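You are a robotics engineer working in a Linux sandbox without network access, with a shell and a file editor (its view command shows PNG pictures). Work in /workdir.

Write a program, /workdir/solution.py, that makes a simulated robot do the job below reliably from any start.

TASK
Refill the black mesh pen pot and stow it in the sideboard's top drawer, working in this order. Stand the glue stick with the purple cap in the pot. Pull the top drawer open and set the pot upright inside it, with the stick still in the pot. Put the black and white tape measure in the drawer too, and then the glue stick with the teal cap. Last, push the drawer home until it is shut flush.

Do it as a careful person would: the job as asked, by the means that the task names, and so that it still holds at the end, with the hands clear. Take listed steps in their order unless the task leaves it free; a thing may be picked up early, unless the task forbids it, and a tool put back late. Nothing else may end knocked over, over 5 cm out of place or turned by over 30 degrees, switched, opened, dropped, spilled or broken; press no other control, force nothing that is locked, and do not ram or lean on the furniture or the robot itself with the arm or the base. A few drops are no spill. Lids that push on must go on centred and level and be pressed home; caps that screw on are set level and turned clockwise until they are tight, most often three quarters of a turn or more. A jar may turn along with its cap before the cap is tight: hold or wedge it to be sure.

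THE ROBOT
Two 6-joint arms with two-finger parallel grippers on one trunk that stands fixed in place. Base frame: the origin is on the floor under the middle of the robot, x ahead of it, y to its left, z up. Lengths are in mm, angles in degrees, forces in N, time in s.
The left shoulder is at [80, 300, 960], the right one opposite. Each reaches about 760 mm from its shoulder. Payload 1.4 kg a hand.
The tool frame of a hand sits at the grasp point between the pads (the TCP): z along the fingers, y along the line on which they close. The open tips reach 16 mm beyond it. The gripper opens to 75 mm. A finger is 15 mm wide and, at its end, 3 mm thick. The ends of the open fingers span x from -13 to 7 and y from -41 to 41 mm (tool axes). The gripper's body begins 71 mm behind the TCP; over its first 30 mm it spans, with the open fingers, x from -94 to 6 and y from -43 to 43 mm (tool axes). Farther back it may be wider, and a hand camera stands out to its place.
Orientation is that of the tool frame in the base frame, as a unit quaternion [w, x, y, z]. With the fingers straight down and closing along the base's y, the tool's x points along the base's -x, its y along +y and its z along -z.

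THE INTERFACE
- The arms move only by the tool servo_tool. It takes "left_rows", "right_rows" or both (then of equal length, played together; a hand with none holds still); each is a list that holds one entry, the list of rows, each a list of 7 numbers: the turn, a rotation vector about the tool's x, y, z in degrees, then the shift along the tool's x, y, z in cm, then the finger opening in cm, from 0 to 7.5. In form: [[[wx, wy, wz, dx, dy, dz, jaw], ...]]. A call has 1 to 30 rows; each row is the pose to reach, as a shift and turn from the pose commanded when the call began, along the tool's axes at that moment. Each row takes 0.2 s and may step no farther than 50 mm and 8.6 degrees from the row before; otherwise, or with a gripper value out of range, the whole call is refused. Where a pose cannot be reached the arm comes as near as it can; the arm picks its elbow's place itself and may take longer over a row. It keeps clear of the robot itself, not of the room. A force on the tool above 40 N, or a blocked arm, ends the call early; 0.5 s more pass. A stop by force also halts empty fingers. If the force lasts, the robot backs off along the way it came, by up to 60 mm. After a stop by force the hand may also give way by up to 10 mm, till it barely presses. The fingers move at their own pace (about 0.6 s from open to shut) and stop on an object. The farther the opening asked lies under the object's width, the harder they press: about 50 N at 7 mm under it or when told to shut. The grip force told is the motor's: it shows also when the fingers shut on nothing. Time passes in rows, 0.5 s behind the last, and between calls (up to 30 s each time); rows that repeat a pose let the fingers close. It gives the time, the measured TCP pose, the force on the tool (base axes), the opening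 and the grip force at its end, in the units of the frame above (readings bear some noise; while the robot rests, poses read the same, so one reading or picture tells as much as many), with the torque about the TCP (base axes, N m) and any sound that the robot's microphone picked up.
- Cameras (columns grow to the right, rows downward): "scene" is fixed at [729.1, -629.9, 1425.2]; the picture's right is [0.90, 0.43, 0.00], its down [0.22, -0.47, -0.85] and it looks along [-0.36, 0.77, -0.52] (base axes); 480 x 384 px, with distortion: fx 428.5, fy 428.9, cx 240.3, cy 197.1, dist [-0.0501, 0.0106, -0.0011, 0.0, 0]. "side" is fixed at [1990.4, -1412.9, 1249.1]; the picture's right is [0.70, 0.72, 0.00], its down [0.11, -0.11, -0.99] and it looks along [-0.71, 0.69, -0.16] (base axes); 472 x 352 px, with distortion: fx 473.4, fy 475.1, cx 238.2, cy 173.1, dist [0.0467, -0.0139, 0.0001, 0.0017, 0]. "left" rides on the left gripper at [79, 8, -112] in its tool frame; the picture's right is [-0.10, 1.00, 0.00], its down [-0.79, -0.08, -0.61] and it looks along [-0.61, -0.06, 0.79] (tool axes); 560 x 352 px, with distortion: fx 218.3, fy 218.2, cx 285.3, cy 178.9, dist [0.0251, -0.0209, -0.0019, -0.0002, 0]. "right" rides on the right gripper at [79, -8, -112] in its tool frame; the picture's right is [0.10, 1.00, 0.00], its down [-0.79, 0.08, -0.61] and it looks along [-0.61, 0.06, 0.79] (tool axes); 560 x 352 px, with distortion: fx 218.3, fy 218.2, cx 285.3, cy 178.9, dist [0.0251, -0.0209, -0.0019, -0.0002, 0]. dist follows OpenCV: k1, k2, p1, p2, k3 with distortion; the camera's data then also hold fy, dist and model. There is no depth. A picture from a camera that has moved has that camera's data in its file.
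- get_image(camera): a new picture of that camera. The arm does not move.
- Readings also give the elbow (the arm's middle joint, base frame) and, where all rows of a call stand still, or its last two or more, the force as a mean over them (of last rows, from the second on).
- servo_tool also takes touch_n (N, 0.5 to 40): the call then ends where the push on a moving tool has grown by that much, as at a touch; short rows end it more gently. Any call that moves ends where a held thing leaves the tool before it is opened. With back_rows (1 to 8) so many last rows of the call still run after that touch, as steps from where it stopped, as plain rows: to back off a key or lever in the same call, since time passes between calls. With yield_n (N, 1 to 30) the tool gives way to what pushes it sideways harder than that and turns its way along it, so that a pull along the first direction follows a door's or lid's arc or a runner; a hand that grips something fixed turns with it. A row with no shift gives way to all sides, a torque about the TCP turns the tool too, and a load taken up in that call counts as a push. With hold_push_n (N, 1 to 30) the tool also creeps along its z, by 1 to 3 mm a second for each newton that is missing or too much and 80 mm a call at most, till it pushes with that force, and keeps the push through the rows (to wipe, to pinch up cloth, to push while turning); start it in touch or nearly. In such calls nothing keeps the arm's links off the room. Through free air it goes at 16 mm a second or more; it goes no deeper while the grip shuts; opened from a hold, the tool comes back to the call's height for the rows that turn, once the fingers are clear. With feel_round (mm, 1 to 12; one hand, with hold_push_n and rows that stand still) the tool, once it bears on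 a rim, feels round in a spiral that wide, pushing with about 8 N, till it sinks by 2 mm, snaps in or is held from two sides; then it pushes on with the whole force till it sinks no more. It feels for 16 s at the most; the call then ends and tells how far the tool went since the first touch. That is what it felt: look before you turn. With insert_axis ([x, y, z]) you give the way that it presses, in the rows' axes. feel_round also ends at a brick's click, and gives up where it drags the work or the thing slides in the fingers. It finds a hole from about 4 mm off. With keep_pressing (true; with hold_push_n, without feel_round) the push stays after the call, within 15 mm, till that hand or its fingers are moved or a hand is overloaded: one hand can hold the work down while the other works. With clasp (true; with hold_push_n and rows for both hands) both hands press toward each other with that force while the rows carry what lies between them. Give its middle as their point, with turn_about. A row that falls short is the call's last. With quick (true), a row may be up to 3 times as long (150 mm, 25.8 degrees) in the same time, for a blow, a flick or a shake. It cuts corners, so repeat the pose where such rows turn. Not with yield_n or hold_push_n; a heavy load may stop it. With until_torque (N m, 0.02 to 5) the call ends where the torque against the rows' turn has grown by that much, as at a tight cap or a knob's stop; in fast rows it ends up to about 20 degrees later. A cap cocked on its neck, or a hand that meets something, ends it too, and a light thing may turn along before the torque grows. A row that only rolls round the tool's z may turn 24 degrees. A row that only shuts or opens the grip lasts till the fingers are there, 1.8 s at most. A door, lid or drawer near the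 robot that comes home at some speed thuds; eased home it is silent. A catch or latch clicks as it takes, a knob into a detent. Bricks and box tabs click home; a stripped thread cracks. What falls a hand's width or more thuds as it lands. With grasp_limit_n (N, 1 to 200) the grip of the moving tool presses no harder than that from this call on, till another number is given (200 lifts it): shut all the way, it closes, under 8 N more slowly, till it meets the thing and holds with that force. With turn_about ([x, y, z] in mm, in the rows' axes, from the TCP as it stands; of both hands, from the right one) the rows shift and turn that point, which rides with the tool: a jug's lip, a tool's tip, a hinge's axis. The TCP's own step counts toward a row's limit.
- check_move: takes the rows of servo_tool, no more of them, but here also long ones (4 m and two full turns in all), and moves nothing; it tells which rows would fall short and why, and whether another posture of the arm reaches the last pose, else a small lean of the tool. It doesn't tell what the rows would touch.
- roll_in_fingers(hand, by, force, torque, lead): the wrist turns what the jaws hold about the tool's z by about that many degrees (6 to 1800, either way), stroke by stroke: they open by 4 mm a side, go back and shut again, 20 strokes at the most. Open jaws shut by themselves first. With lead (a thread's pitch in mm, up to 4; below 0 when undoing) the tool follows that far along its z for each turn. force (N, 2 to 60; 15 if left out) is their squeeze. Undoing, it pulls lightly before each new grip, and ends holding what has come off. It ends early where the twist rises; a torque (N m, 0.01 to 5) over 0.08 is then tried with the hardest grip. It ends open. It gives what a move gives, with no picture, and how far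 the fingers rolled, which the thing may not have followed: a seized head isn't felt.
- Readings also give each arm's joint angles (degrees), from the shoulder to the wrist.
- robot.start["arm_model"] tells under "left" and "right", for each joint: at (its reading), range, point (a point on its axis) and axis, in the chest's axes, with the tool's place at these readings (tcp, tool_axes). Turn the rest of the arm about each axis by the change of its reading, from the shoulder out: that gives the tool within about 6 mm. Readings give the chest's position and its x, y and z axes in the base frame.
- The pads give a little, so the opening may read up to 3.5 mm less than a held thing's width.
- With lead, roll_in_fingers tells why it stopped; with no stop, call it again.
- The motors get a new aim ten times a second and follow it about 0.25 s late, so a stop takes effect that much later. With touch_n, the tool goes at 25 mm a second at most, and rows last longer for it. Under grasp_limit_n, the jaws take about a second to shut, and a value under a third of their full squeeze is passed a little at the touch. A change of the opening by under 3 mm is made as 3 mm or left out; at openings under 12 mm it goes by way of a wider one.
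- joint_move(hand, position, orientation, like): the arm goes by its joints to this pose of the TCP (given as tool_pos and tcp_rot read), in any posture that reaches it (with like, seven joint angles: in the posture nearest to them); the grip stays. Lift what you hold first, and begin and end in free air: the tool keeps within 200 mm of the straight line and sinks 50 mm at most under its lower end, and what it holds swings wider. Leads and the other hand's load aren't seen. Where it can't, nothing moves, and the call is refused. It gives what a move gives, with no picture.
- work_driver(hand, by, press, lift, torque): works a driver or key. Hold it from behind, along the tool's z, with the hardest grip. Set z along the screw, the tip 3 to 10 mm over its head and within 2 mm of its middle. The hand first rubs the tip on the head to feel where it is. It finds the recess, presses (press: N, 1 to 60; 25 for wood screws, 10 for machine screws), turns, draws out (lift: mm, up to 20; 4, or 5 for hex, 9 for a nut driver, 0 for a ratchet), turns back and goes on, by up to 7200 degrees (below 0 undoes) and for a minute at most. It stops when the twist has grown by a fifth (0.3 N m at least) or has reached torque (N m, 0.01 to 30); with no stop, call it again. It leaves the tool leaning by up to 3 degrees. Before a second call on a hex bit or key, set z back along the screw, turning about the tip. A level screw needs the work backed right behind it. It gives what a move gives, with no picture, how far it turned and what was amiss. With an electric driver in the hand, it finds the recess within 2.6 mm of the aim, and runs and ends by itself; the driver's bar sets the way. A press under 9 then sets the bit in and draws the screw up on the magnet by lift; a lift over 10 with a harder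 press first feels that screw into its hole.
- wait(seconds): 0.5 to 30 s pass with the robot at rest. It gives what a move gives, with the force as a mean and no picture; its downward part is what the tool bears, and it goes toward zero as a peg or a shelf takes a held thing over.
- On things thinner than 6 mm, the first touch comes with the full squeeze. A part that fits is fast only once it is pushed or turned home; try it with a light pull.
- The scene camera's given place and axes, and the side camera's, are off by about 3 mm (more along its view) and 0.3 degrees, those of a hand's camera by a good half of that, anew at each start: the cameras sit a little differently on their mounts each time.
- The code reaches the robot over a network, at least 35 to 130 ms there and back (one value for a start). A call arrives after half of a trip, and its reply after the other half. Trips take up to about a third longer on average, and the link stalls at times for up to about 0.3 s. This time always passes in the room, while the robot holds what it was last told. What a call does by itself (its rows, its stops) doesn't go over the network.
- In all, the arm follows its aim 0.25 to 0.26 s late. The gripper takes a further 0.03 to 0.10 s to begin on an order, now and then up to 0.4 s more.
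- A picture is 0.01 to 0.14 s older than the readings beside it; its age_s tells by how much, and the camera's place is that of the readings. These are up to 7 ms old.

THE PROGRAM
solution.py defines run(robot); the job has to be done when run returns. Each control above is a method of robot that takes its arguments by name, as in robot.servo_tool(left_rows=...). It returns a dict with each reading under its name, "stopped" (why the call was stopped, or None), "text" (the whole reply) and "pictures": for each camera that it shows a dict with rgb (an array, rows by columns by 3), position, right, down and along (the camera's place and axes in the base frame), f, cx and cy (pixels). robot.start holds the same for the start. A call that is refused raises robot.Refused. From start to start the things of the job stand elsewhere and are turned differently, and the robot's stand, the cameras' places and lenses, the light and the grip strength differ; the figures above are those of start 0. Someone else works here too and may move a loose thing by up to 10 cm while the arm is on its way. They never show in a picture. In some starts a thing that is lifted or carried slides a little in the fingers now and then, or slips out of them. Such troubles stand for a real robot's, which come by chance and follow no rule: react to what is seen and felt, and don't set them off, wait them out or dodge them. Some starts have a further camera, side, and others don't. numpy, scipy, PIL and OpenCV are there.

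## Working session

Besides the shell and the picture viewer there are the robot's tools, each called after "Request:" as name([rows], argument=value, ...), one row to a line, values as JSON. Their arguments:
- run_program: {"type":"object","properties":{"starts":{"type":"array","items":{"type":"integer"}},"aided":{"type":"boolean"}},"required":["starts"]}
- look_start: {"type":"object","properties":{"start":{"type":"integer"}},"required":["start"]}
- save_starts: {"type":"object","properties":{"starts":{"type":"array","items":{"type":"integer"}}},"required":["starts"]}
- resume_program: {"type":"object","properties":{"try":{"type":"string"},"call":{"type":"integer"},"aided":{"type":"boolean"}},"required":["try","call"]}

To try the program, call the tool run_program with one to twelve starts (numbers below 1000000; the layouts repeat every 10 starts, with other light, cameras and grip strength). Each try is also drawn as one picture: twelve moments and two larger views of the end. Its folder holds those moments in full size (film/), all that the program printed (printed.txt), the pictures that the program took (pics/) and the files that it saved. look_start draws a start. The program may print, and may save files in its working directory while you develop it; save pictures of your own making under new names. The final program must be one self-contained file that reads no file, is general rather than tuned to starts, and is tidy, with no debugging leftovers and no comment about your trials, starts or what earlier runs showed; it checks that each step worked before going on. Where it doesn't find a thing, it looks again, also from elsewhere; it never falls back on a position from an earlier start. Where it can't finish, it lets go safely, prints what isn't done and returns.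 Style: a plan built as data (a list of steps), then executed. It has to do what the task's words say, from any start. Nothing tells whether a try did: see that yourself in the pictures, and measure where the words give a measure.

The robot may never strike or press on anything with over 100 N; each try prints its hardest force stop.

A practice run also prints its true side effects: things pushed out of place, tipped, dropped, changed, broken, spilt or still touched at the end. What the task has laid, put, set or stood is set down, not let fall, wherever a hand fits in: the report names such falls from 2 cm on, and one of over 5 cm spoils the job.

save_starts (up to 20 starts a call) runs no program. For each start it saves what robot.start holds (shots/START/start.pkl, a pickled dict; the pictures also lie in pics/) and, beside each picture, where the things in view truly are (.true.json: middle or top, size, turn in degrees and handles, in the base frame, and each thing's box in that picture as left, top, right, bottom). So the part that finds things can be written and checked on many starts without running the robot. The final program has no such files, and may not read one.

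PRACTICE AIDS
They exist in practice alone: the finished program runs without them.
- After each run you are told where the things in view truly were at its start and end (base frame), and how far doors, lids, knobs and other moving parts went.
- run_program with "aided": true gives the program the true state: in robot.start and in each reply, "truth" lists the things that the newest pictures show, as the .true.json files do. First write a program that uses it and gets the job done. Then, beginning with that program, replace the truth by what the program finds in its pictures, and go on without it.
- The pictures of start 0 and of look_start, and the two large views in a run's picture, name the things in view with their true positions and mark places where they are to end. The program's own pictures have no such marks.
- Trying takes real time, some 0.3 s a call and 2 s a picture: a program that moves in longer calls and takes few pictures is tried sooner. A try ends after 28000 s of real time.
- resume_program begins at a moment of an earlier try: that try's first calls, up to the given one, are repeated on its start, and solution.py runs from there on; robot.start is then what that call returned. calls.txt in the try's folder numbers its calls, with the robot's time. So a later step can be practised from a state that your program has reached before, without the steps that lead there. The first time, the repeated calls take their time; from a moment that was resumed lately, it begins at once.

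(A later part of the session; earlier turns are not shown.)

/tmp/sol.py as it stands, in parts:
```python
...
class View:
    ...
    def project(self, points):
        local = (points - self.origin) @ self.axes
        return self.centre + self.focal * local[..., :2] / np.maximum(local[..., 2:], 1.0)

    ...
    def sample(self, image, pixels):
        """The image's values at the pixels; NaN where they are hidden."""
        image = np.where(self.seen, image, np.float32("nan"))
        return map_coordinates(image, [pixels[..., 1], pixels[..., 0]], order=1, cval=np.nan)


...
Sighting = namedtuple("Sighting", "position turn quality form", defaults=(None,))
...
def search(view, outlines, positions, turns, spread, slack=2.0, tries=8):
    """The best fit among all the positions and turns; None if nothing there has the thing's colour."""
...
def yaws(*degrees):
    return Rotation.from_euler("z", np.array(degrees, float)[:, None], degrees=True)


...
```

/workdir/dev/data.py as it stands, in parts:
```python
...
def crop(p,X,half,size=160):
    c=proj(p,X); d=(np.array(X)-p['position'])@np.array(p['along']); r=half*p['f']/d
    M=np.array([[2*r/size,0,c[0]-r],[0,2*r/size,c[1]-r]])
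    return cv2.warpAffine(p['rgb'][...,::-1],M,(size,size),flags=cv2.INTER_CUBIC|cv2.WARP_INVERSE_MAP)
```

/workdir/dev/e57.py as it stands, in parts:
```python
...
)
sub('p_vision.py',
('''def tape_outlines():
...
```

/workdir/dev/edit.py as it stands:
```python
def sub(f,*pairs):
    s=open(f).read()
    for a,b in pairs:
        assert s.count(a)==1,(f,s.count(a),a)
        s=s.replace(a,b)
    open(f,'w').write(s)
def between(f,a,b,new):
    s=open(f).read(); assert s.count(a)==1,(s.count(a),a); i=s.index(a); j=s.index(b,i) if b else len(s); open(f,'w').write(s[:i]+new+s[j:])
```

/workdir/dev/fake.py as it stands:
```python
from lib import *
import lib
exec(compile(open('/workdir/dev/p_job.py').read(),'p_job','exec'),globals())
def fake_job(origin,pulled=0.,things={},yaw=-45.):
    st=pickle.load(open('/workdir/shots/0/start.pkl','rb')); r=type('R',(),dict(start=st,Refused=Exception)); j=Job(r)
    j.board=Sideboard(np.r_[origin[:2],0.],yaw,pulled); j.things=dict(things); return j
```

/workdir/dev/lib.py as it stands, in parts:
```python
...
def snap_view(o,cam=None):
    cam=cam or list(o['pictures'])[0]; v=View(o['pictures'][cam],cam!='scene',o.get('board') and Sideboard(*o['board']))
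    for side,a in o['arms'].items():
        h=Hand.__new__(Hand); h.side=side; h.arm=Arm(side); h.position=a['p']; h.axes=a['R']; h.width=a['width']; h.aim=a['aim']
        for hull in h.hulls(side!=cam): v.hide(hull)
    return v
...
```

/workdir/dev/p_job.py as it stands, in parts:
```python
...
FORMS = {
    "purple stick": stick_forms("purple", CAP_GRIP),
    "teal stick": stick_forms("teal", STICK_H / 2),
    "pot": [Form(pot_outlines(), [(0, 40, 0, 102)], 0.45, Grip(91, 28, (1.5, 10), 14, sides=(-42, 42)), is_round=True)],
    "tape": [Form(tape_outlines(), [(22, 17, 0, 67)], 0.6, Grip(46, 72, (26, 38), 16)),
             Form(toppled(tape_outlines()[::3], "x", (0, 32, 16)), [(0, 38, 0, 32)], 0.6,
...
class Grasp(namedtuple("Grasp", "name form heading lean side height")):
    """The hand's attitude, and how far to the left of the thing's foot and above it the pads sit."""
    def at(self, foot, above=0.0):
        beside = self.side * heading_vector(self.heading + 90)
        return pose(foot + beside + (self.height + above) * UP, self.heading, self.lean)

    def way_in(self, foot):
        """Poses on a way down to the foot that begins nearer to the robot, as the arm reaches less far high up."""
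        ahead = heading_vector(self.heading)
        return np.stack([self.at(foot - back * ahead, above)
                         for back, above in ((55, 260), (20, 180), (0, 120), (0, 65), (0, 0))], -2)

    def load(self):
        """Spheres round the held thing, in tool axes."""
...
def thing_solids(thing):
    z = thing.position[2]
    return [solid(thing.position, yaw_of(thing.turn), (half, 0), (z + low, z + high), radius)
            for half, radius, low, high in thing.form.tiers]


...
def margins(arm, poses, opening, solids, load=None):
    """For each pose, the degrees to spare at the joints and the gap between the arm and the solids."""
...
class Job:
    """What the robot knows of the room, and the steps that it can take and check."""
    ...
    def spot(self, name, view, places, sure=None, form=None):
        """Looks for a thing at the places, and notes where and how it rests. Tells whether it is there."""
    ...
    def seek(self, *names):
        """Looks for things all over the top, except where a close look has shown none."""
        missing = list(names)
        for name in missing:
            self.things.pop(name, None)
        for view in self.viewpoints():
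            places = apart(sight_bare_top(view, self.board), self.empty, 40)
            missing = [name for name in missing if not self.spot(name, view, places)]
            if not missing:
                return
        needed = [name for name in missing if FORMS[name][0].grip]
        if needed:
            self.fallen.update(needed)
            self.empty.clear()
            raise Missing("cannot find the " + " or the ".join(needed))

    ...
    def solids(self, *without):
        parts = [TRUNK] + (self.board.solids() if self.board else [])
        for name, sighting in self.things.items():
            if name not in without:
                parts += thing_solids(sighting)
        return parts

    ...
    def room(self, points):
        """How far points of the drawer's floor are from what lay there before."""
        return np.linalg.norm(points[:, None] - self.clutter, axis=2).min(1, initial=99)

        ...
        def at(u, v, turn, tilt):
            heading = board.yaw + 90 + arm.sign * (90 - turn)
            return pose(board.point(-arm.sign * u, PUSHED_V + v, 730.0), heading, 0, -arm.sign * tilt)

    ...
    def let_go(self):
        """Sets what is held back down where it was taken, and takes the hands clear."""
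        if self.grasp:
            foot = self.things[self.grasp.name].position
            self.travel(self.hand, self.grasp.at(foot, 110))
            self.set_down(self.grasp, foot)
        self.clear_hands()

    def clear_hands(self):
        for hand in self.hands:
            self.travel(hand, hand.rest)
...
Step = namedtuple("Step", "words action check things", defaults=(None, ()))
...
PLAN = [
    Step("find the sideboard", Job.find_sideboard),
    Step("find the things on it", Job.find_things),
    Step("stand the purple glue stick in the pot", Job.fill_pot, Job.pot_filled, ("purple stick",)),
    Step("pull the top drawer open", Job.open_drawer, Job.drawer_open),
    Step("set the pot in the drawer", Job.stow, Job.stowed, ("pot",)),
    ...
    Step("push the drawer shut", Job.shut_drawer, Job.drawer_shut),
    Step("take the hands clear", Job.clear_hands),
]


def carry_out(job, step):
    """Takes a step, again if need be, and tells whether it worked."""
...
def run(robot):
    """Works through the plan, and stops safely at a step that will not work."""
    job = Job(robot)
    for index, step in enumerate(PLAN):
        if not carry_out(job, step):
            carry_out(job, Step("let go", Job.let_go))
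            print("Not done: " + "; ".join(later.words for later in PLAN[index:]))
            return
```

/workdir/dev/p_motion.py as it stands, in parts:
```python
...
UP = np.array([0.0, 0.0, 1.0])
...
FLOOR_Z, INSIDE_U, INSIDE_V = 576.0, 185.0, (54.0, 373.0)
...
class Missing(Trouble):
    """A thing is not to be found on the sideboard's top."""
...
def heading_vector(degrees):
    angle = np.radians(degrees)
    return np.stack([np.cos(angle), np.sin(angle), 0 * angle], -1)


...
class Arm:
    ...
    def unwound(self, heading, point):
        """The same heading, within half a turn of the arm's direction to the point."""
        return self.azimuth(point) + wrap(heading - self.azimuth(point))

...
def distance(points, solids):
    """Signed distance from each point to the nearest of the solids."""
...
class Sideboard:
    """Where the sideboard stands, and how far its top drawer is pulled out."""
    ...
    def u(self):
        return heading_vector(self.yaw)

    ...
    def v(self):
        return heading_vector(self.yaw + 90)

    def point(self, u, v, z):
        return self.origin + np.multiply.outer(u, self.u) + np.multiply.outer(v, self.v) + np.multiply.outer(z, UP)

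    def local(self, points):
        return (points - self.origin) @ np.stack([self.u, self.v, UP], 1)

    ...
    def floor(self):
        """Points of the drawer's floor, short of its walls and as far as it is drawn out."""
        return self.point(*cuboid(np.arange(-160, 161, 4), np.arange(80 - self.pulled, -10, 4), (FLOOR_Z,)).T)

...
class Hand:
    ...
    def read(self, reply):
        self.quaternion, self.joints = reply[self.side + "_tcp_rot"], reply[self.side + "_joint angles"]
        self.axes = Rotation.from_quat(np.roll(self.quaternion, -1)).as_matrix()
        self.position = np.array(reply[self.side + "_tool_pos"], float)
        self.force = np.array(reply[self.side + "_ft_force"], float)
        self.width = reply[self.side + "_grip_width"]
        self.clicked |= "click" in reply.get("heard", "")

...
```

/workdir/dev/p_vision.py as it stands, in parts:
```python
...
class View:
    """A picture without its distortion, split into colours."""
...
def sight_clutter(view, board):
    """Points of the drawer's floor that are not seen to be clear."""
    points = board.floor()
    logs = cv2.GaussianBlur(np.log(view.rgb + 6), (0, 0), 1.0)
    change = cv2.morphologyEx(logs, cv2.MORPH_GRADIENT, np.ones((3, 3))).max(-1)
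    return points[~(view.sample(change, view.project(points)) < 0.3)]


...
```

Request:
run_program(starts=[310,311,312,313,314,315,316,317,318,319,321,323])

```text
start 310: the program ran to its end; ended at 344 s after 184 calls; force stops 0; side effects: none; picture: runs/038_start310/film.png
truly, at the start (base frame, mm): glue stick middle [565.0, 477.0, 848.0], turned -44.0 degrees; pen pot middle [601.0, 255.0, 849.0], turned 120.0 degrees; top craft sideboard drawer middle [675.0, 180.0, 630.0], slid to 0.0 (shut 0.0, open 308.0); tape measure middle [322.0, 447.0, 833.0], turned -5.0 degrees; glue stick middle [466.0, 487.0, 848.0], turned 131.0 degrees; sponge middle [445.0, 332.0, 816.0]; spray bottle middle [629.0, 516.0, 935.0], turned -45.0 degrees; hot glue stick middle [706.0, 185.0, 818.0], slid to 0.0 (shut 0.0, open 29.0); plywood gift tag middle [714.0, 389.0, 801.0], turned -49.0 degrees; spray bottle trigger middle [603.0, 542.0, 1025.0], turned to -0.0 degrees (shut 0.0, open 20.0); glue gun switch middle [729.0, 159.0, 838.0], slid to 0.0 (shut 0.0, open 10.0); cordless glue gun middle [733.0, 101.0, 818.0], turned -45.0 degrees; glue gun trigger middle [722.0, 114.0, 818.0], slid to -0.0 (shut 0.0, open 10.0); silicone glue mat middle [728.0, 106.0, 801.0], turned -135.0 degrees; plywood gift tag middle [806.0, 297.0, 801.0], turned -135.0 degrees
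truly, at the end (base frame, mm): glue stick middle [738.0, 105.0, 628.0], turned -162.0 degrees; pen pot middle [731.0, 108.0, 624.0], turned 55.0 degrees; top craft sideboard drawer middle [675.0, 180.0, 630.0], slid to -0.0 (shut 0.0, open 308.0); tape measure middle [683.0, 201.0, 609.0], turned -64.0 degrees; glue stick middle [637.0, 167.0, 624.0], turned 66.0 degrees; sponge middle [445.0, 332.0, 816.0]; spray bottle trigger middle [603.0, 542.0, 1025.0], turned to -0.0 degrees (shut 0.0, open 20.0); spray bottle middle [629.0, 516.0, 935.0], turned -45.0 degrees
truly, parts that move: top craft sideboard drawer slides from 0 (shut) to 308 (open) mm: 0 at the start, 0 to 261.9 on the way, -0 at the end; hot glue stick slides from 0 (shut) to 29 (open) mm: 0 at the start, 0 to 0 on the way, 0 at the end; spray bottle trigger turns from 0 (shut) to 20 (open) degrees: -0 at the start, -0 to -0 on the way, -0 at the end; glue gun switch slides from 0 (shut) to 10 (open) mm: 0 at the start, 0 to 0 on the way, 0 at the end; glue gun trigger slides from 0 (shut) to 10 (open) mm: -0 at the start, -0 to -0 on the way, -0 at the end; middle craft sideboard drawer slides from 0 (shut) to 308 (open) mm: 0 at the start, 0 to 0 on the way, 0 at the end; craft scale tare button slides from 0 (shut) to 2 (open) mm: -0 at the start, -0 to -0 on the way, -0 at the end; left craft sideboard door turns from 0 (shut) to 108 (open) degrees: 0 at the start, 0 to 0 on the way, 0 at the end

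start 311: the program ran to its end; ended at 322 s after 178 calls; force stops 0; side effects: none; picture: runs/038_start311/film.png
truly, at the start (base frame, mm): glue stick middle [596.0, 360.0, 848.0], turned 125.0 degrees; pen pot middle [489.0, 289.0, 849.0], turned -114.0 degrees; top craft sideboard drawer middle [639.0, 215.0, 630.0], slid to 0.0 (shut 0.0, open 308.0); tape measure middle [313.0, 517.0, 833.0], turned 53.0 degrees; glue stick middle [408.0, 554.0, 848.0], turned -158.0 degrees; sponge middle [410.0, 368.0, 816.0]; spray bottle trigger middle [568.0, 577.0, 1025.0], turned to -0.0 degrees (shut 0.0, open 20.0); spray bottle middle [594.0, 552.0, 935.0], turned -45.0 degrees
truly, at the end (base frame, mm): glue stick middle [701.0, 127.0, 628.0], turned 95.0 degrees; pen pot middle [693.0, 125.0, 624.0], turned -158.0 degrees; top craft sideboard drawer middle [639.0, 215.0, 630.0], slid to -0.0 (shut 0.0, open 308.0); tape measure middle [647.0, 221.0, 609.0], turned -62.0 degrees; glue stick middle [570.0, 248.0, 624.0], turned 128.0 degrees; sponge middle [410.0, 368.0, 816.0]; spray bottle trigger middle [568.0, 577.0, 1025.0], turned to -0.0 degrees (shut 0.0, open 20.0); spray bottle middle [594.0, 552.0, 935.0], turned -45.0 degrees
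truly, parts that move: top craft sideboard drawer slides from 0 (shut) to 308 (open) mm: 0 at the start, 0 to 242.6 on the way, -0 at the end; spray bottle trigger turns from 0 (shut) to 20 (open) degrees: -0 at the start, -0 to -0 on the way, -0 at the end; glue gun trigger slides from 0 (shut) to 10 (open) mm: -0 at the start, -0 to -0 on the way, -0 at the end; hot glue stick slides from 0 (shut) to 29 (open) mm: 0 at the start, 0 to 0 on the way, 0 at the end; glue gun switch slides from 0 (shut) to 10 (open) mm: 0 at the start, 0 to 0 on the way, 0 at the end; middle craft sideboard drawer slides from 0 (shut) to 308 (open) mm: 0 at the start, 0 to 0 on the way, 0 at the end; craft scale tare button slides from 0 (shut) to 2 (open) mm: -0 at the start, -0 to -0 on the way, -0 at the end; left craft sideboard door turns from 0 (shut) to 108 (open) degrees: 0 at the start, 0 to 0 on the way, 0 at the end

start 312: the program ran to its end; ended at 332 s after 183 calls; force stops 0; side effects: none; picture: runs/038_start312/film.png
truly, at the start (base frame, mm): glue stick middle [554.0, 366.0, 848.0], turned 100.0 degrees; pen pot middle [485.0, 286.0, 849.0], turned -142.0 degrees; top craft sideboard drawer middle [604.0, 250.0, 630.0], slid to 0.0 (shut 0.0, open 308.0); tape measure middle [362.0, 511.0, 833.0], turned 62.0 degrees; glue stick middle [342.0, 582.0, 848.0], turned -118.0 degrees; sponge middle [375.0, 403.0, 816.0]; spray bottle trigger middle [533.0, 613.0, 1025.0], turned to -0.0 degrees (shut 0.0, open 20.0); spray bottle middle [559.0, 587.0, 935.0], turned -45.0 degrees; tip of the white bud sprig middle [383.0, -719.0, 726.0], turned to -0.0 degrees (shut 0.0, open 30.0)
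truly, at the end (base frame, mm): glue stick middle [658.0, 175.0, 628.0], turned 33.0 degrees; pen pot middle [659.0, 169.0, 624.0], turned -174.0 degrees; top craft sideboard drawer middle [604.0, 250.0, 630.0], slid to -0.0 (shut 0.0, open 308.0); tape measure middle [612.0, 268.0, 609.0], turned -57.0 degrees; glue stick middle [535.0, 255.0, 624.0], turned 167.0 degrees; sponge middle [375.0, 403.0, 816.0]; spray bottle trigger middle [533.0, 613.0, 1025.0], turned to -0.0 degrees (shut 0.0, open 20.0); spray bottle middle [559.0, 587.0, 935.0], turned -45.0 degrees
truly, parts that move: top craft sideboard drawer slides from 0 (shut) to 308 (open) mm: 0 at the start, 0 to 258.5 on the way, -0 at the end; spray bottle trigger turns from 0 (shut) to 20 (open) degrees: -0 at the start, -0 to -0 on the way, -0 at the end; tip of the white bud sprig turns from 0 (shut) to 30 (open) degrees: -0 at the start, -0 to -0 on the way, -0 at the end; glue gun trigger slides from 0 (shut) to 10 (open) mm: -0 at the start, -0 to -0 on the way, -0 at the end; glue gun switch slides from 0 (shut) to 10 (open) mm: 0 at the start, 0 to 0 on the way, 0 at the end; hot glue stick slides from 0 (shut) to 29 (open) mm: 0 at the start, 0 to 0 on the way, 0 at the end; middle craft sideboard drawer slides from 0 (shut) to 308 (open) mm: 0 at the start, 0 to 0 on the way, 0 at the end; craft scale tare button slides from 0 (shut) to 2 (open) mm: -0 at the start, -0 to -0 on the way, -0 at the end

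start 313: the program ran to its end; ended at 328 s after 186 calls; force stops 0; side effects: none; picture: runs/038_start313/film.png
truly, at the start (base frame, mm): glue stick middle [506.0, 390.0, 848.0], turned -155.0 degrees; pen pot middle [526.0, 212.0, 849.0], turned 141.0 degrees; top craft sideboard drawer middle [675.0, 180.0, 630.0], slid to 0.0 (shut 0.0, open 308.0); tape measure middle [271.0, 517.0, 833.0], turned -173.0 degrees; glue stick middle [492.0, 498.0, 848.0], turned -178.0 degrees; sponge middle [445.0, 332.0, 816.0]; spray bottle trigger middle [603.0, 542.0, 1025.0], turned to -0.0 degrees (shut 0.0, open 20.0); spray bottle middle [629.0, 516.0, 935.0], turned -45.0 degrees
truly, at the end (base frame, mm): glue stick middle [721.0, 116.0, 628.0], turned 132.0 degrees; pen pot middle [722.0, 109.0, 624.0], turned 92.0 degrees; top craft sideboard drawer middle [675.0, 180.0, 630.0], slid to -0.0 (shut 0.0, open 308.0); tape measure middle [668.0, 210.0, 609.0], turned 119.0 degrees; glue stick middle [633.0, 176.0, 624.0], turned 73.0 degrees; sponge middle [445.0, 332.0, 816.0]; spray bottle trigger middle [603.0, 542.0, 1025.0], turned to -0.0 degrees (shut 0.0, open 20.0); spray bottle middle [629.0, 516.0, 935.0], turned -45.0 degrees
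truly, parts that move: top craft sideboard drawer slides from 0 (shut) to 308 (open) mm: 0 at the start, 0 to 252.7 on the way, -0 at the end; spray bottle trigger turns from 0 (shut) to 20 (open) degrees: -0 at the start, -0 to -0 on the way, -0 at the end; glue gun trigger slides from 0 (shut) to 10 (open) mm: -0 at the start, -0 to -0 on the way, -0 at the end; hot glue stick slides from 0 (shut) to 29 (open) mm: 0 at the start, 0 to 0 on the way, 0 at the end; glue gun switch slides from 0 (shut) to 10 (open) mm: 0 at the start, 0 to 0 on the way, 0 at the end; middle craft sideboard drawer slides from 0 (shut) to 308 (open) mm: 0 at the start, 0 to 0 on the way, 0 at the end; craft scale tare button slides from 0 (shut) to 2 (open) mm: -0 at the start, -0 to -0 on the way, -0 at the end; left craft sideboard door turns from 0 (shut) to 108 (open) degrees: 0 at the start, 0 to 0 on the way, 0 at the end

start 314: the program ran to its end; ended at 335 s after 189 calls; force stops 0; side effects: none; picture: runs/038_start314/film.png
truly, at the start (base frame, mm): glue stick middle [636.0, 395.0, 848.0], turned -59.0 degrees; pen pot middle [531.0, 166.0, 849.0], turned -38.0 degrees; top craft sideboard drawer middle [675.0, 180.0, 630.0], slid to 0.0 (shut 0.0, open 308.0); tape measure middle [373.0, 480.0, 833.0], turned 158.0 degrees; glue stick middle [521.0, 411.0, 848.0], turned 175.0 degrees; sponge middle [445.0, 332.0, 816.0]; spray bottle trigger middle [603.0, 542.0, 1025.0], turned to -0.0 degrees (shut 0.0, open 20.0); spray bottle middle [629.0, 516.0, 935.0], turned -45.0 degrees
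truly, at the end (base frame, mm): glue stick middle [718.0, 105.0, 628.0], turned -82.0 degrees; pen pot middle [730.0, 106.0, 624.0], turned -8.0 degrees; top craft sideboard drawer middle [675.0, 180.0, 630.0], slid to -0.0 (shut 0.0, open 308.0); tape measure middle [682.0, 203.0, 609.0], turned 111.0 degrees; glue stick middle [635.0, 168.0, 624.0], turned 120.0 degrees; sponge middle [445.0, 332.0, 816.0]; spray bottle trigger middle [603.0, 542.0, 1025.0], turned to -0.0 degrees (shut 0.0, open 20.0); spray bottle middle [629.0, 516.0, 935.0], turned -45.0 degrees
truly, parts that move: top craft sideboard drawer slides from 0 (shut) to 308 (open) mm: 0 at the start, 0 to 269.5 on the way, -0 at the end; spray bottle trigger turns from 0 (shut) to 20 (open) degrees: -0 at the start, -0 to -0 on the way, -0 at the end; glue gun trigger slides from 0 (shut) to 10 (open) mm: -0 at the start, -0 to -0 on the way, -0 at the end; hot glue stick slides from 0 (shut) to 29 (open) mm: 0 at the start, 0 to 0 on the way, 0 at the end; glue gun switch slides from 0 (shut) to 10 (open) mm: 0 at the start, 0 to 0 on the way, 0 at the end; middle craft sideboard drawer slides from 0 (shut) to 308 (open) mm: 0 at the start, 0 to 0 on the way, 0 at the end; craft scale tare button slides from 0 (shut) to 2 (open) mm: -0 at the start, -0 to -0 on the way, -0 at the end; left craft sideboard door turns from 0 (shut) to 108 (open) degrees: 0 at the start, 0 to 0 on the way, 0 at the end

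start 315: the program ran to its end; ended at 345 s after 193 calls; force stops 0; side effects: none; picture: runs/038_start315/film.png
truly, at the start (base frame, mm): glue stick middle [482.0, 421.0, 848.0], turned -102.0 degrees; pen pot middle [527.0, 244.0, 849.0], turned -132.0 degrees; top craft sideboard drawer middle [639.0, 215.0, 630.0], slid to 0.0 (shut 0.0, open 308.0); tape measure middle [396.0, 527.0, 833.0], turned 91.0 degrees; glue stick middle [525.0, 371.0, 848.0], turned 1.0 degrees; sponge middle [410.0, 368.0, 816.0]; spray bottle trigger middle [568.0, 577.0, 1025.0], turned to -0.0 degrees (shut 0.0, open 20.0); spray bottle middle [594.0, 552.0, 935.0], turned -45.0 degrees
truly, at the end (base frame, mm): glue stick middle [684.0, 133.0, 628.0], turned -60.0 degrees; pen pot middle [690.0, 140.0, 624.0], turned -131.0 degrees; top craft sideboard drawer middle [639.0, 215.0, 630.0], slid to -0.0 (shut 0.0, open 308.0); tape measure middle [637.0, 229.0, 609.0], turned -63.0 degrees; glue stick middle [585.0, 202.0, 624.0], turned -47.0 degrees; sponge middle [410.0, 368.0, 816.0]; spray bottle trigger middle [568.0, 577.0, 1025.0], turned to -0.0 degrees (shut 0.0, open 20.0); spray bottle middle [594.0, 552.0, 935.0], turned -45.0 degrees
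truly, parts that move: top craft sideboard drawer slides from 0 (shut) to 308 (open) mm: 0 at the start, 0 to 264.6 on the way, -0 at the end; spray bottle trigger turns from 0 (shut) to 20 (open) degrees: -0 at the start, -0 to -0 on the way, -0 at the end; glue gun trigger slides from 0 (shut) to 10 (open) mm: -0 at the start, -0 to -0 on the way, -0 at the end; hot glue stick slides from 0 (shut) to 29 (open) mm: 0 at the start, 0 to 0 on the way, 0 at the end; glue gun switch slides from 0 (shut) to 10 (open) mm: 0 at the start, 0 to 0 on the way, 0 at the end; middle craft sideboard drawer slides from 0 (shut) to 308 (open) mm: 0 at the start, 0 to 0 on the way, 0 at the end; craft scale tare button slides from 0 (shut) to 2 (open) mm: -0 at the start, -0 to -0 on the way, -0 at the end

start 316: the program ran to its end; ended at 449 s after 225 calls; force stops 0; side effects: glue stick was dropped, not set down; glue stick was let fall 7 cm into its place; picture: runs/038_start316/film.png
truly, at the start (base frame, mm): glue stick middle [418.0, 499.0, 848.0], turned 66.0 degrees; pen pot middle [469.0, 291.0, 849.0], turned -142.0 degrees; top craft sideboard drawer middle [604.0, 250.0, 630.0], slid to 0.0 (shut 0.0, open 308.0); tape measure middle [210.0, 543.0, 833.0], turned -162.0 degrees; glue stick middle [377.0, 573.0, 848.0], turned -82.0 degrees; sponge middle [375.0, 403.0, 816.0]; spray bottle trigger middle [533.0, 613.0, 1025.0], turned to -0.0 degrees (shut 0.0, open 20.0); spray bottle middle [559.0, 587.0, 935.0], turned -45.0 degrees
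truly, at the end (base frame, mm): glue stick middle [482.0, -7.0, 628.0], turned 50.0 degrees; pen pot middle [488.0, -14.0, 624.0], turned -175.0 degrees; top craft sideboard drawer middle [424.0, 70.0, 630.0], slid to 254.2 (shut 0.0, open 308.0); top craft sideboard drawer inside top [465.0, 111.0, 576.0], turned -45.0 degrees; tape measure middle [431.0, 90.0, 609.0], turned 119.0 degrees; glue stick middle [335.0, 168.0, 588.0], turned -176.0 degrees; sponge middle [375.0, 403.0, 816.0]; spray bottle trigger middle [533.0, 613.0, 1025.0], turned to -0.0 degrees (shut 0.0, open 20.0); spray bottle middle [559.0, 587.0, 935.0], turned -45.0 degrees
truly, parts that move: top craft sideboard drawer slides from 0 (shut) to 308 (open) mm: 0 at the start, 0 to 254.2 on the way, 254.2 at the end; spray bottle trigger turns from 0 (shut) to 20 (open) degrees: -0 at the start, -0 to -0 on the way, -0 at the end; glue gun trigger slides from 0 (shut) to 10 (open) mm: -0 at the start, -0 to -0 on the way, -0 at the end; glue gun switch slides from 0 (shut) to 10 (open) mm: 0 at the start, 0 to 0 on the way, 0 at the end; hot glue stick slides from 0 (shut) to 29 (open) mm: 0 at the start, 0 to 0 on the way, 0 at the end; craft scale tare button slides from 0 (shut) to 2 (open) mm: -0 at the start, -0 to -0 on the way, -0 at the end; middle craft sideboard drawer slides from 0 (shut) to 308 (open) mm: 0 at the start, 0 to 0 on the way, 0 at the end; right craft sideboard door turns from 0 (shut) to 108 (open) degrees: 0 at the start, 0 to 0 on the way, 0 at the end
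put the teal glue stick in the drawer: the teal stick slipped out of the fingers
cannot find the teal stick
put the teal glue stick in the drawer: the check failed
cannot find the teal stick
put the teal glue stick in the drawer: the check failed
cannot find the teal stick
put the teal glue stick in the drawer: the check failed
cannot find the teal stick
put the teal glue stick in the drawer: the check failed
cannot find the teal stick
put the teal glue stick in the drawer: the check failed
Not done: put the teal glue stick in the drawer; push the drawer shut; take the hands clear

start 317: the program ran to its end; ended at 360 s after 193 calls; force stops 1, the hardest at 40 N; side effects: none; picture: runs/038_start317/film.png
truly, at the start (base frame, mm): glue stick middle [528.0, 493.0, 848.0], turned -143.0 degrees; pen pot middle [602.0, 397.0, 849.0], turned -37.0 degrees; top craft sideboard drawer middle [675.0, 250.0, 630.0], slid to 0.0 (shut 0.0, open 308.0); tape measure middle [274.0, 526.0, 833.0], turned -75.0 degrees; glue stick middle [411.0, 554.0, 848.0], turned 87.0 degrees; sponge middle [445.0, 403.0, 816.0]; spray bottle trigger middle [603.0, 613.0, 1025.0], turned to -0.0 degrees (shut 0.0, open 20.0); spray bottle middle [629.0, 587.0, 935.0], turned -45.0 degrees
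truly, at the end (base frame, mm): glue stick middle [734.0, 166.0, 628.0], turned 119.0 degrees; pen pot middle [730.0, 170.0, 624.0], turned -138.0 degrees; top craft sideboard drawer middle [675.0, 250.0, 630.0], slid to -0.0 (shut 0.0, open 308.0); tape measure middle [667.0, 260.0, 609.0], turned 105.0 degrees; glue stick middle [593.0, 282.0, 624.0], turned 18.0 degrees; sponge middle [445.0, 403.0, 816.0]; spray bottle trigger middle [603.0, 613.0, 1025.0], turned to -0.0 degrees (shut 0.0, open 20.0); spray bottle middle [629.0, 587.0, 935.0], turned -45.0 degrees
truly, parts that move: top craft sideboard drawer slides from 0 (shut) to 308 (open) mm: 0 at the start, 0 to 267.9 on the way, -0 at the end; spray bottle trigger turns from 0 (shut) to 20 (open) degrees: -0 at the start, -0 to -0 on the way, -0 at the end; glue gun trigger slides from 0 (shut) to 10 (open) mm: -0 at the start, -0 to -0 on the way, -0 at the end; hot glue stick slides from 0 (shut) to 29 (open) mm: 0 at the start, 0 to 0 on the way, 0 at the end; glue gun switch slides from 0 (shut) to 10 (open) mm: 0 at the start, 0 to 0 on the way, 0 at the end; middle craft sideboard drawer slides from 0 (shut) to 308 (open) mm: 0 at the start, 0 to 0 on the way, 0 at the end; craft scale tare button slides from 0 (shut) to 2 (open) mm: -0 at the start, -0 to -0 on the way, -0 at the end; left craft sideboard door turns from 0 (shut) to 108 (open) degrees: 0 at the start, 0 to 0 on the way, 0 at the end

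start 318: the program ran to its end; ended at 326 s after 182 calls; force stops 0; side effects: none; picture: runs/038_start318/film.png
truly, at the start (base frame, mm): glue stick middle [450.0, 302.0, 848.0], turned 121.0 degrees; pen pot middle [542.0, 224.0, 849.0], turned 46.0 degrees; top craft sideboard drawer middle [639.0, 215.0, 630.0], slid to 0.0 (shut 0.0, open 308.0); tape measure middle [230.0, 545.0, 833.0], turned -92.0 degrees; glue stick middle [363.0, 474.0, 848.0], turned 101.0 degrees; sponge middle [410.0, 368.0, 816.0]; spray bottle trigger middle [568.0, 577.0, 1025.0], turned to -0.0 degrees (shut 0.0, open 20.0); spray bottle middle [594.0, 552.0, 935.0], turned -45.0 degrees
truly, at the end (base frame, mm): glue stick middle [708.0, 130.0, 628.0], turned 121.0 degrees; pen pot middle [699.0, 129.0, 624.0], turned 35.0 degrees; top craft sideboard drawer middle [639.0, 215.0, 630.0], slid to -0.0 (shut 0.0, open 308.0); tape measure middle [650.0, 233.0, 609.0], turned 123.0 degrees; glue stick middle [587.0, 201.0, 624.0], turned 51.0 degrees; sponge middle [410.0, 368.0, 816.0]; spray bottle trigger middle [568.0, 577.0, 1025.0], turned to -0.0 degrees (shut 0.0, open 20.0); spray bottle middle [594.0, 552.0, 935.0], turned -45.0 degrees
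truly, parts that move: top craft sideboard drawer slides from 0 (shut) to 308 (open) mm: 0 at the start, 0 to 250.3 on the way, -0 at the end; spray bottle trigger turns from 0 (shut) to 20 (open) degrees: -0 at the start, -0 to -0 on the way, -0 at the end; glue gun trigger slides from 0 (shut) to 10 (open) mm: -0 at the start, -0 to -0 on the way, -0 at the end; hot glue stick slides from 0 (shut) to 29 (open) mm: 0 at the start, 0 to 0 on the way, 0 at the end; glue gun switch slides from 0 (shut) to 10 (open) mm: 0 at the start, 0 to 0 on the way, 0 at the end; middle craft sideboard drawer slides from 0 (shut) to 308 (open) mm: 0 at the start, 0 to 0 on the way, 0 at the end; craft scale tare button slides from 0 (shut) to 2 (open) mm: -0 at the start, -0 to -0 on the way, -0 at the end; left craft sideboard door turns from 0 (shut) to 108 (open) degrees: 0 at the start, 0 to 0 on the way, 0 at the end

start 319: the program ran to its end; ended at 333 s after 179 calls; force stops 0; side effects: none; picture: runs/038_start319/film.png
truly, at the start (base frame, mm): glue stick middle [440.0, 457.0, 848.0], turned -62.0 degrees; pen pot middle [563.0, 206.0, 849.0], turned 41.0 degrees; top craft sideboard drawer middle [675.0, 180.0, 630.0], slid to 0.0 (shut 0.0, open 308.0); tape measure middle [277.0, 507.0, 833.0], turned 55.0 degrees; glue stick middle [366.0, 469.0, 848.0], turned -103.0 degrees; sponge middle [445.0, 332.0, 816.0]; spray bottle trigger middle [603.0, 542.0, 1025.0], turned to -0.0 degrees (shut 0.0, open 20.0)
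truly, at the end (base frame, mm): glue stick middle [738.0, 109.0, 628.0], turned -118.0 degrees; pen pot middle [735.0, 105.0, 624.0], turned 7.0 degrees; top craft sideboard drawer middle [675.0, 180.0, 630.0], slid to -0.0 (shut 0.0, open 308.0); tape measure middle [685.0, 201.0, 609.0], turned -63.0 degrees; glue stick middle [613.0, 187.0, 624.0], turned -157.0 degrees; sponge middle [445.0, 332.0, 816.0]; spray bottle trigger middle [603.0, 542.0, 1025.0], turned to -0.0 degrees (shut 0.0, open 20.0); spray bottle middle [629.0, 516.0, 935.0], turned -45.0 degrees
truly, parts that move: top craft sideboard drawer slides from 0 (shut) to 308 (open) mm: 0 at the start, 0 to 258.4 on the way, -0 at the end; spray bottle trigger turns from 0 (shut) to 20 (open) degrees: -0 at the start, -0 to -0 on the way, -0 at the end; glue gun trigger slides from 0 (shut) to 10 (open) mm: -0 at the start, -0 to -0 on the way, -0 at the end; hot glue stick slides from 0 (shut) to 29 (open) mm: 0 at the start, 0 to 0 on the way, 0 at the end; glue gun switch slides from 0 (shut) to 10 (open) mm: 0 at the start, 0 to 0 on the way, 0 at the end; middle craft sideboard drawer slides from 0 (shut) to 308 (open) mm: 0 at the start, 0 to 0 on the way, 0 at the end; craft scale tare button slides from 0 (shut) to 2 (open) mm: -0 at the start, -0 to -0 on the way, -0 at the end; left craft sideboard door turns from 0 (shut) to 108 (open) degrees: 0 at the start, 0 to 0 on the way, 0 at the end

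start 321: the simulator could not run this start; take another

start 323: the program ran to its end; ended at 348 s after 200 calls; force stops 0; side effects: none; picture: runs/038_start323/film.png
truly, at the start (base frame, mm): glue stick middle [506.0, 390.0, 848.0], turned -155.0 degrees; pen pot middle [526.0, 212.0, 849.0], turned 141.0 degrees; top craft sideboard drawer middle [675.0, 180.0, 630.0], slid to 0.0 (shut 0.0, open 308.0); tape measure middle [271.0, 517.0, 833.0], turned -173.0 degrees; glue stick middle [492.0, 498.0, 848.0], turned -178.0 degrees; sponge middle [445.0, 332.0, 816.0]; spray bottle trigger middle [603.0, 542.0, 1025.0], turned to -0.0 degrees (shut 0.0, open 20.0); spray bottle middle [629.0, 516.0, 935.0], turned -45.0 degrees
truly, at the end (base frame, mm): glue stick middle [714.0, 109.0, 628.0], turned -169.0 degrees; pen pot middle [716.0, 109.0, 624.0], turned 145.0 degrees; top craft sideboard drawer middle [675.0, 180.0, 630.0], slid to -0.0 (shut 0.0, open 308.0); tape measure middle [666.0, 211.0, 609.0], turned 119.0 degrees; glue stick middle [631.0, 172.0, 624.0], turned 72.0 degrees; sponge middle [445.0, 332.0, 816.0]; spray bottle trigger middle [603.0, 542.0, 1025.0], turned to -0.0 degrees (shut 0.0, open 20.0); spray bottle middle [629.0, 516.0, 935.0], turned -45.0 degrees
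truly, parts that move: top craft sideboard drawer slides from 0 (shut) to 308 (open) mm: 0 at the start, 0 to 258.2 on the way, -0 at the end; spray bottle trigger turns from 0 (shut) to 20 (open) degrees: -0 at the start, -0 to -0 on the way, -0 at the end; glue gun trigger slides from 0 (shut) to 10 (open) mm: -0 at the start, -0 to -0 on the way, -0 at the end; hot glue stick slides from 0 (shut) to 29 (open) mm: 0 at the start, 0 to 0 on the way, 0 at the end; glue gun switch slides from 0 (shut) to 10 (open) mm: 0 at the start, 0 to 0 on the way, 0 at the end; middle craft sideboard drawer slides from 0 (shut) to 308 (open) mm: 0 at the start, 0 to 0 on the way, 0 at the end; craft scale tare button slides from 0 (shut) to 2 (open) mm: -0 at the start, -0 to -0 on the way, -0 at the end; left craft sideboard door turns from 0 (shut) to 108 (open) degrees: 0 at the start, 0 to 0 on the way, 0 at the end
```

```bash
cd /workdir; cp solution.py dev/solution_run038.py; for f in job motion vision; do cp dev/p_$f.py dev/p_${f}_v5.py; done
sed -n '140,182p' runs/038_start316/calls.txt | awk '{printf "%s:%s:%s ", $1,$2,substr($4,1,3)}'; echo; ls runs/038_start316/pics | grep png | sed -n '26,42p' | tr '\n' ' '; echo; grep -n -B6 -A6 joint_move runs/038_start317/calls.txt | tr '\n' ';'; ls runs/038_start317/film
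```

```text
140:249.6:ser 141:252.0:ser 142:257.8:ser 143:258.6:joi 144:260.3:ser 145:263.5:ser 146:263.6:get 147:266.2:ser 148:266.3:get 149:271.6:ser 150:271.7:get 151:277.5:ser 152:277.6:get 153:284.5:ser 154:284.6:get 155:289.5:ser 156:289.6:get 157:292.4:ser 158:292.4:get 159:295.9:ser 160:296.0:get 161:300.3:ser 162:300.4:get 163:302.9:ser 164:303.0:get 165:308.3:ser 166:308.4:get 167:314.5:ser 168:314.6:get 169:321.3:ser 170:321.4:get 171:326.0:ser 172:326.1:get 173:328.8:ser 174:328.9:get 175:332.4:ser 176:332.5:get 177:337.0:ser 178:337.1:get 179:339.8:ser 180:339.9:get 181:345.3:ser 182:345.4:get 
128_left.png 132_left.png 135_left.png 156_left.png 158_left.png 162_left.png 166_left.png 175_scene.png 177_left.png 179_left.png 182_left.png 184_left.png 186_left.png 189_left.png 191_left.png 193_scene.png 195_left.png 
183-183 339.1 s servo_tool;184-184 340.8 s servo_tool;185-185 342.4 s servo_tool;186-186 344.1 s servo_tool;187-187 345.1 s servo_tool;188-188 346.1 s servo_tool;189:189 346.9 s joint_move;190-190 349.0 s servo_tool;191-191 354.8 s servo_tool;192-192 354.9 s get_image;193-193 359.6 s servo_tool;00_0s.png
01_16s.png
02_39s.png
03_59s.png
04_81s.png
05_100s.png
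06_136s.png
07_164s.png
08_209s.png
09_250s.png
10_313s.png
11_360s.png
```

```bash
cd /workdir; python3 - <<'E'
from PIL import Image
im=Image.new('RGB',(1120,704))
for k,n in enumerate(('186_left','189_left','191_left')):
    im.paste(Image.open(f'runs/038_start316/pics/{n}.png'),(560*(k%2),352*(k//2)))
im.paste(Image.open('runs/038_start316/pics/193_scene.png').crop((100,150,380,326)).resize((560,352),Image.LANCZOS),(560,352))
im.save('view/a.png')
E
sed -n '176,188p' runs/038_start317/calls.txt | awk '{printf "%s:%s:%s ", $1,$2,substr($4,1,3)}'
```

```text
176:327.7:ser 177:329.4:ser 178:331.0:ser 179:332.6:ser 180:334.3:ser 181:335.9:ser 182:337.5:ser 183:339.1:ser 184:340.8:ser 185:342.4:ser 186:344.1:ser 187:345.1:ser 188:346.1:ser 
```

View /workdir/view/a.png

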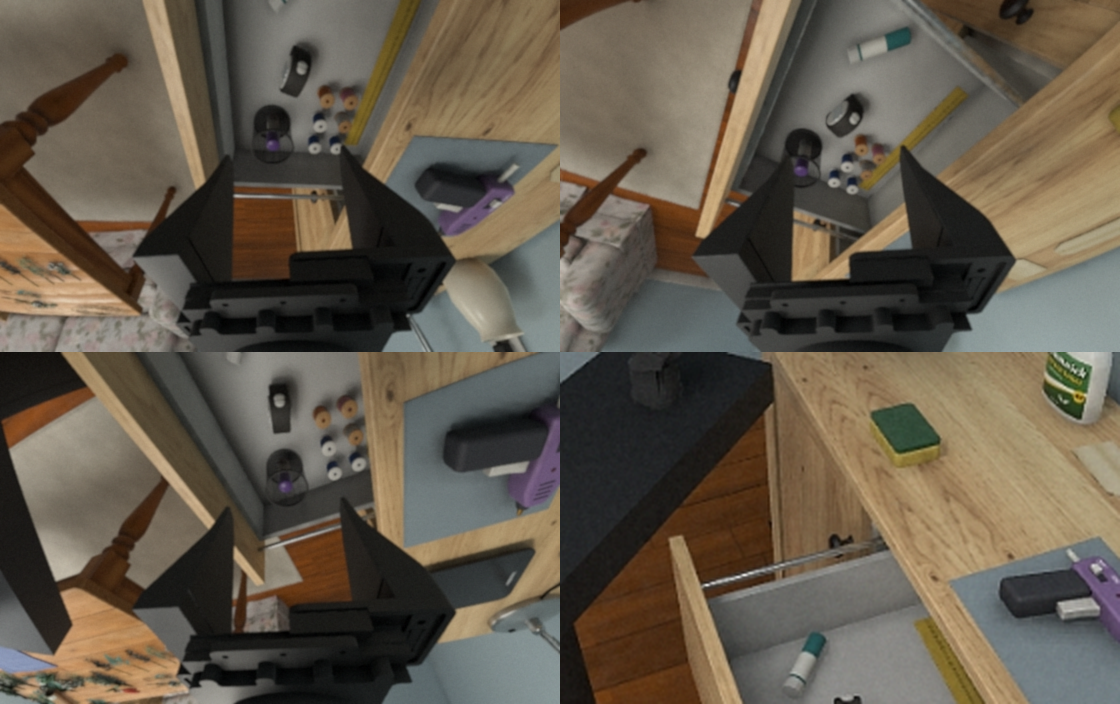

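```bash
cd /workdir/dev; cat > t43.py <<'E'
from fake import *
from multiprocessing import Pool
def one(seed):
    r=np.random.default_rng(seed); org=[(565,70),(529,105),(494,140),(565,140)][r.integers(4)]
    j=fake_job(np.array(org,float),r.uniform(240,268)); b=j.board; arm=j.hand.arm
    j.things['pot']=Sighting(b.point(95.,136-b.pulled,FLOOR_Z),yaws(0)[0],1,FORMS['pot'][0]); j.things['tape']=Sighting(b.point(-10.,168-b.pulled,FLOOR_Z),yaws(-62)[0],1,FORMS['tape'][0])
    while True:
        yaw=r.uniform(0,360); p=b.point(r.uniform(-170,30),r.uniform(66,260)-b.pulled,FLOOR_Z)
        pts=p+np.outer([-40,-20,0,20,40],heading_vector(yaw))+12*UP; l=b.local(pts)
        if l[:,0].min()>-173 and l[:,1].min()>66-b.pulled and distance(pts,sum((thing_solids(t) for t in j.things.values()),[])).min()>12: break
    form=FORMS['teal stick'][1]; best=-99
    for turn in (0,180):
        for lean in range(-40,46,5):
            g=Grasp('teal stick',form,arm.unwound(yaw+turn,p),lean,0,20)
            sp,gap=margins(arm,np.array([g.at(p),g.at(p,50),g.at(p,110),g.way_in(p)[1]]),40,j.solids())
            if sp.min()>3: best=max(best,gap.min())
    return best
if __name__=='__main__':
    A=np.array(Pool(2).map(one,range(300))); print([(g,(A>g).mean().round(2)) for g in (-15,-8,0,4,8)])
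    import glob; U=[]
    for f in sorted(glob.glob('/workdir/runs/03*/log.txt')):
        L=open(f,errors='replace').read().split('\n'); i=[k for k,l in enumerate(L) if '=== drawer_open ()' in l]
        if not i: continue
        n=[int(l.split()[1]) for l in L[i[-1]:] if l.startswith('snap')]
        o=pickle.load(open(glob.glob(f[:-7]+'snap_%03d_*'%n[0])[0],'rb')); b=Sideboard(*o['board']); v=snap_view(o); P=b.floor()
        un=np.isnan(v.sample(v.rgb[...,0],v.project(P))); u=b.local(P[un])[:,0]; U.append((u[u<0].max(initial=-999),u[u>0].min(initial=999)))
    print('unseen up to u, from u',np.percentile(U,[0,50,100],axis=0).T)
E
python3 t43.py; cat inject.py | head -40
```

```text
[(-15, np.float64(0.56)), (-8, np.float64(0.3)), (0, np.float64(0.06)), (4, np.float64(0.01)), (8, np.float64(0.0))]
unseen up to u, from u [[-140. -112. -104.]
 [ 999.  999.  999.]]

# ==== practice: injected troubles ====
RNG = np.random.default_rng()
DONE = set()
_check = Job.check_grip
def check_grip(self):
    g = self.grasp
    key = g and g.name
    if g and key in SLIP and key not in DONE:
        DONE.add(key); h = self.hand; height, tilt = SLIP[key]
        a = RNG.uniform(0, 2 * np.pi) if key != 'tape' else np.pi / 2 * RNG.choice([-1, 1])
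        h.move(shifted(h.aim, (height - 30) * UP) + [0, 0, 0, 0, tilt * np.cos(a), tilt * np.sin(a)], speed=100)
        log('INJECT slip %s' % key); h.grip(h.width + 20)
        h.move(shifted(h.aim, 90 * UP) - [0, 0, 0, 0, tilt * np.cos(a), tilt * np.sin(a)], speed=100); h.grip(0)
    _check(self)
Job.check_grip = check_grip
_pick = Job.pick
def pick(self, name, *a):
    if name in MOVE and ('m', name) not in DONE and name in self.things:
        DONE.add(('m', name)); t = self.things[name]; d = MOVE[name] * heading_vector(RNG.uniform(0, 360))
        self.things[name] = t._replace(position=t.position + d); log('INJECT move %s %s' % (name, fmt(d)))
    return _pick(self, name, *a)
Job.pick = pick
```

```bash
cd /workdir/dev; python3 - <<'E'
from edit import *
sub('p_vision.py',
('"""Points of the drawer\'s floor that are not seen to be clear."""','"""Points of the drawer\'s floor at which something shows."""'),
('return points[~(view.sample(change, view.project(points)) < 0.3)]','return points[view.sample(change, view.project(points)) > 0.3]'))
sub('p_job.py',
('''raise Missing("cannot find the " + " or the ".join(needed))''','''raise Missing(f"cannot find the {' or the '.join(needed)} on the sideboard's top")'''),
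('''        """Sets what is held back down where it was taken, and takes the hands clear."""''','''        """Sets anything still held back down where it was taken, and takes the hands clear."""'''),
('''    Step("take the hands clear", Job.clear_hands),
]
''',''']
LAST_STEP = Step("take the hands clear", Job.let_go)  # It is taken however far the plan has got.
'''),
('''        self.clear_hands()

    def clear_hands(self):
''',''),
('''    for index, step in enumerate(PLAN):
        if not carry_out(job, step):
            carry_out(job, Step("let go", Job.let_go))
            print("Not done: " + "; ".join(later.words for later in PLAN[index:]))
            return
''','''    undone = list(itertools.dropwhile(lambda step: carry_out(job, step), PLAN))
    if not carry_out(job, LAST_STEP):
        undone.append(LAST_STEP)
    if undone:
        print("Not done: " + "; ".join(step.words for step in undone))
'''))
E
grep -n -A9 'def let_go' p_job.py
cat > t44.py <<'E'
from fake import *
import json
from PIL import Image
j=fake_job(np.array([494.,140]),254.); b=j.board
def view(n):
    p=json.load(open(f'/workdir/runs/038_start316/pics/{n}.json')); p=p.get('camera',p) if 'position' not in p else p
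    p['rgb']=np.array(Image.open(f'/workdir/runs/038_start316/pics/{n}.png').convert('RGB')); return View(p,'left' in n,b)
j.clutter=sight_clutter(view('132_left') if 0 else view(sys.argv[1]),b); floor=b.floor(); print(len(j.clutter),len(floor)); j.fallen.add('teal stick')
for n in ('186_left','189_left','191_left','193_scene'):
    ok=j.spot('teal stick',view(n),floor[j.room(floor)>25]); t=j.things.pop('teal stick',None); print(n,ok,t and (t.position,round(t.quality,2),t.form.is_round))
E
ls ../runs/038_start316/pics | grep png | sed -n '13,22p' | tr '\n' ' '; python3 t44.py 186_left
cd ..; cat > solution.py <<'E'
def run(robot):
    s = robot.start
    print([(k, s[k]) for k in ("clock", "right_tool_pos", "right_ft_force", "right_joint angles")], s.get("heard"))
E
```

```text
717:    def let_go(self):
718-        """Sets anything still held back down where it was taken, and takes the hands clear."""
719-        if self.grasp:
720-            foot = self.things[self.grasp.name].position
721-            self.travel(self.hand, self.grasp.at(foot, 110))
722-            self.set_down(self.grasp, foot)
723-        for hand in self.hands:
724-            self.travel(hand, hand.rest)
725-
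726-    def find_sideboard(self):
052_left.png 056_right.png 062_right.png 066_right.png 068_right.png 070_right.png 073_right.png 083_left.png 086_left.png 091_left.png 528 3321
186_left False None
189_left True (array([324.5, 166. , 560. ]), np.float64(0.83), False)
191_left False None
193_scene True (array([334.6, 162.3, 576. ]), np.float64(0.65), False)
```

```bash
cd /workdir; python3 - <<'E'
import glob,re,numpy as np
np.set_printoptions(precision=0,suppress=True,linewidth=200)
R=[]
for f in sorted(glob.glob('runs/02[0-9]*/log.txt')+glob.glob('runs/03*/log.txt')):
    t=open(f,errors='replace').read()
    m=re.search(r'=== shut_drawer \(\)\n(.*?)=== shut_drawer ->',t,re.S)
    if not m: continue
    rows=[(np.array(x[0].split(),float),'click' in x[1]) for x in re.findall(r'r #\d+ .*?F \[(.*?)\] w(.*)',m[1])][:-1]
    c=[k for k,r in enumerate(rows) if r[1]]
    if not c: continue
    F=np.array([r[0] for r in rows[c[0]-1:]]); v=F@[-.707,-.707,0]; n=np.linalg.norm(F,axis=1)
    R.append((n.max(),f.split('/')[1],v,n))
R.sort(key=lambda r:-r[0]); print(np.percentile([r[0] for r in R],[0,50,90,100]))
for r in R[:5]+R[-2:]: print(r[1],r[2],r[3])
for r in R:
    if r[1][-1]=='7': print(r[1],r[2],r[3])
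E
```

```text
[21. 25. 29. 33.]
020_start115 [16. 19. 20. 29.] [18. 21. 22. 33.]
032_start157 [17. 14. 29.] [18. 14. 31.]
026_start276 [14. 17. 27.] [16. 18. 31.]
029_start135 [16. 16. 20. 27.] [17. 18. 22. 30.]
021_start127 [17. 17. 17. 27.] [18. 18. 18. 29.]
020_start117 [10. 22.] [10. 24.]
027_start137 [17. 20.  4.] [19. 21.  5.]
032_start157 [17. 14. 29.] [18. 14. 31.]
021_start127 [17. 17. 17. 27.] [18. 18. 18. 29.]
032_start167 [16. 24.] [17. 26.]
031_start147 [18. 23.] [19. 25.]
029_start137 [17. 17. 23.] [18. 18. 25.]
020_start117 [10. 22.] [10. 24.]
027_start137 [17. 20.  4.] [19. 21.  5.]
```

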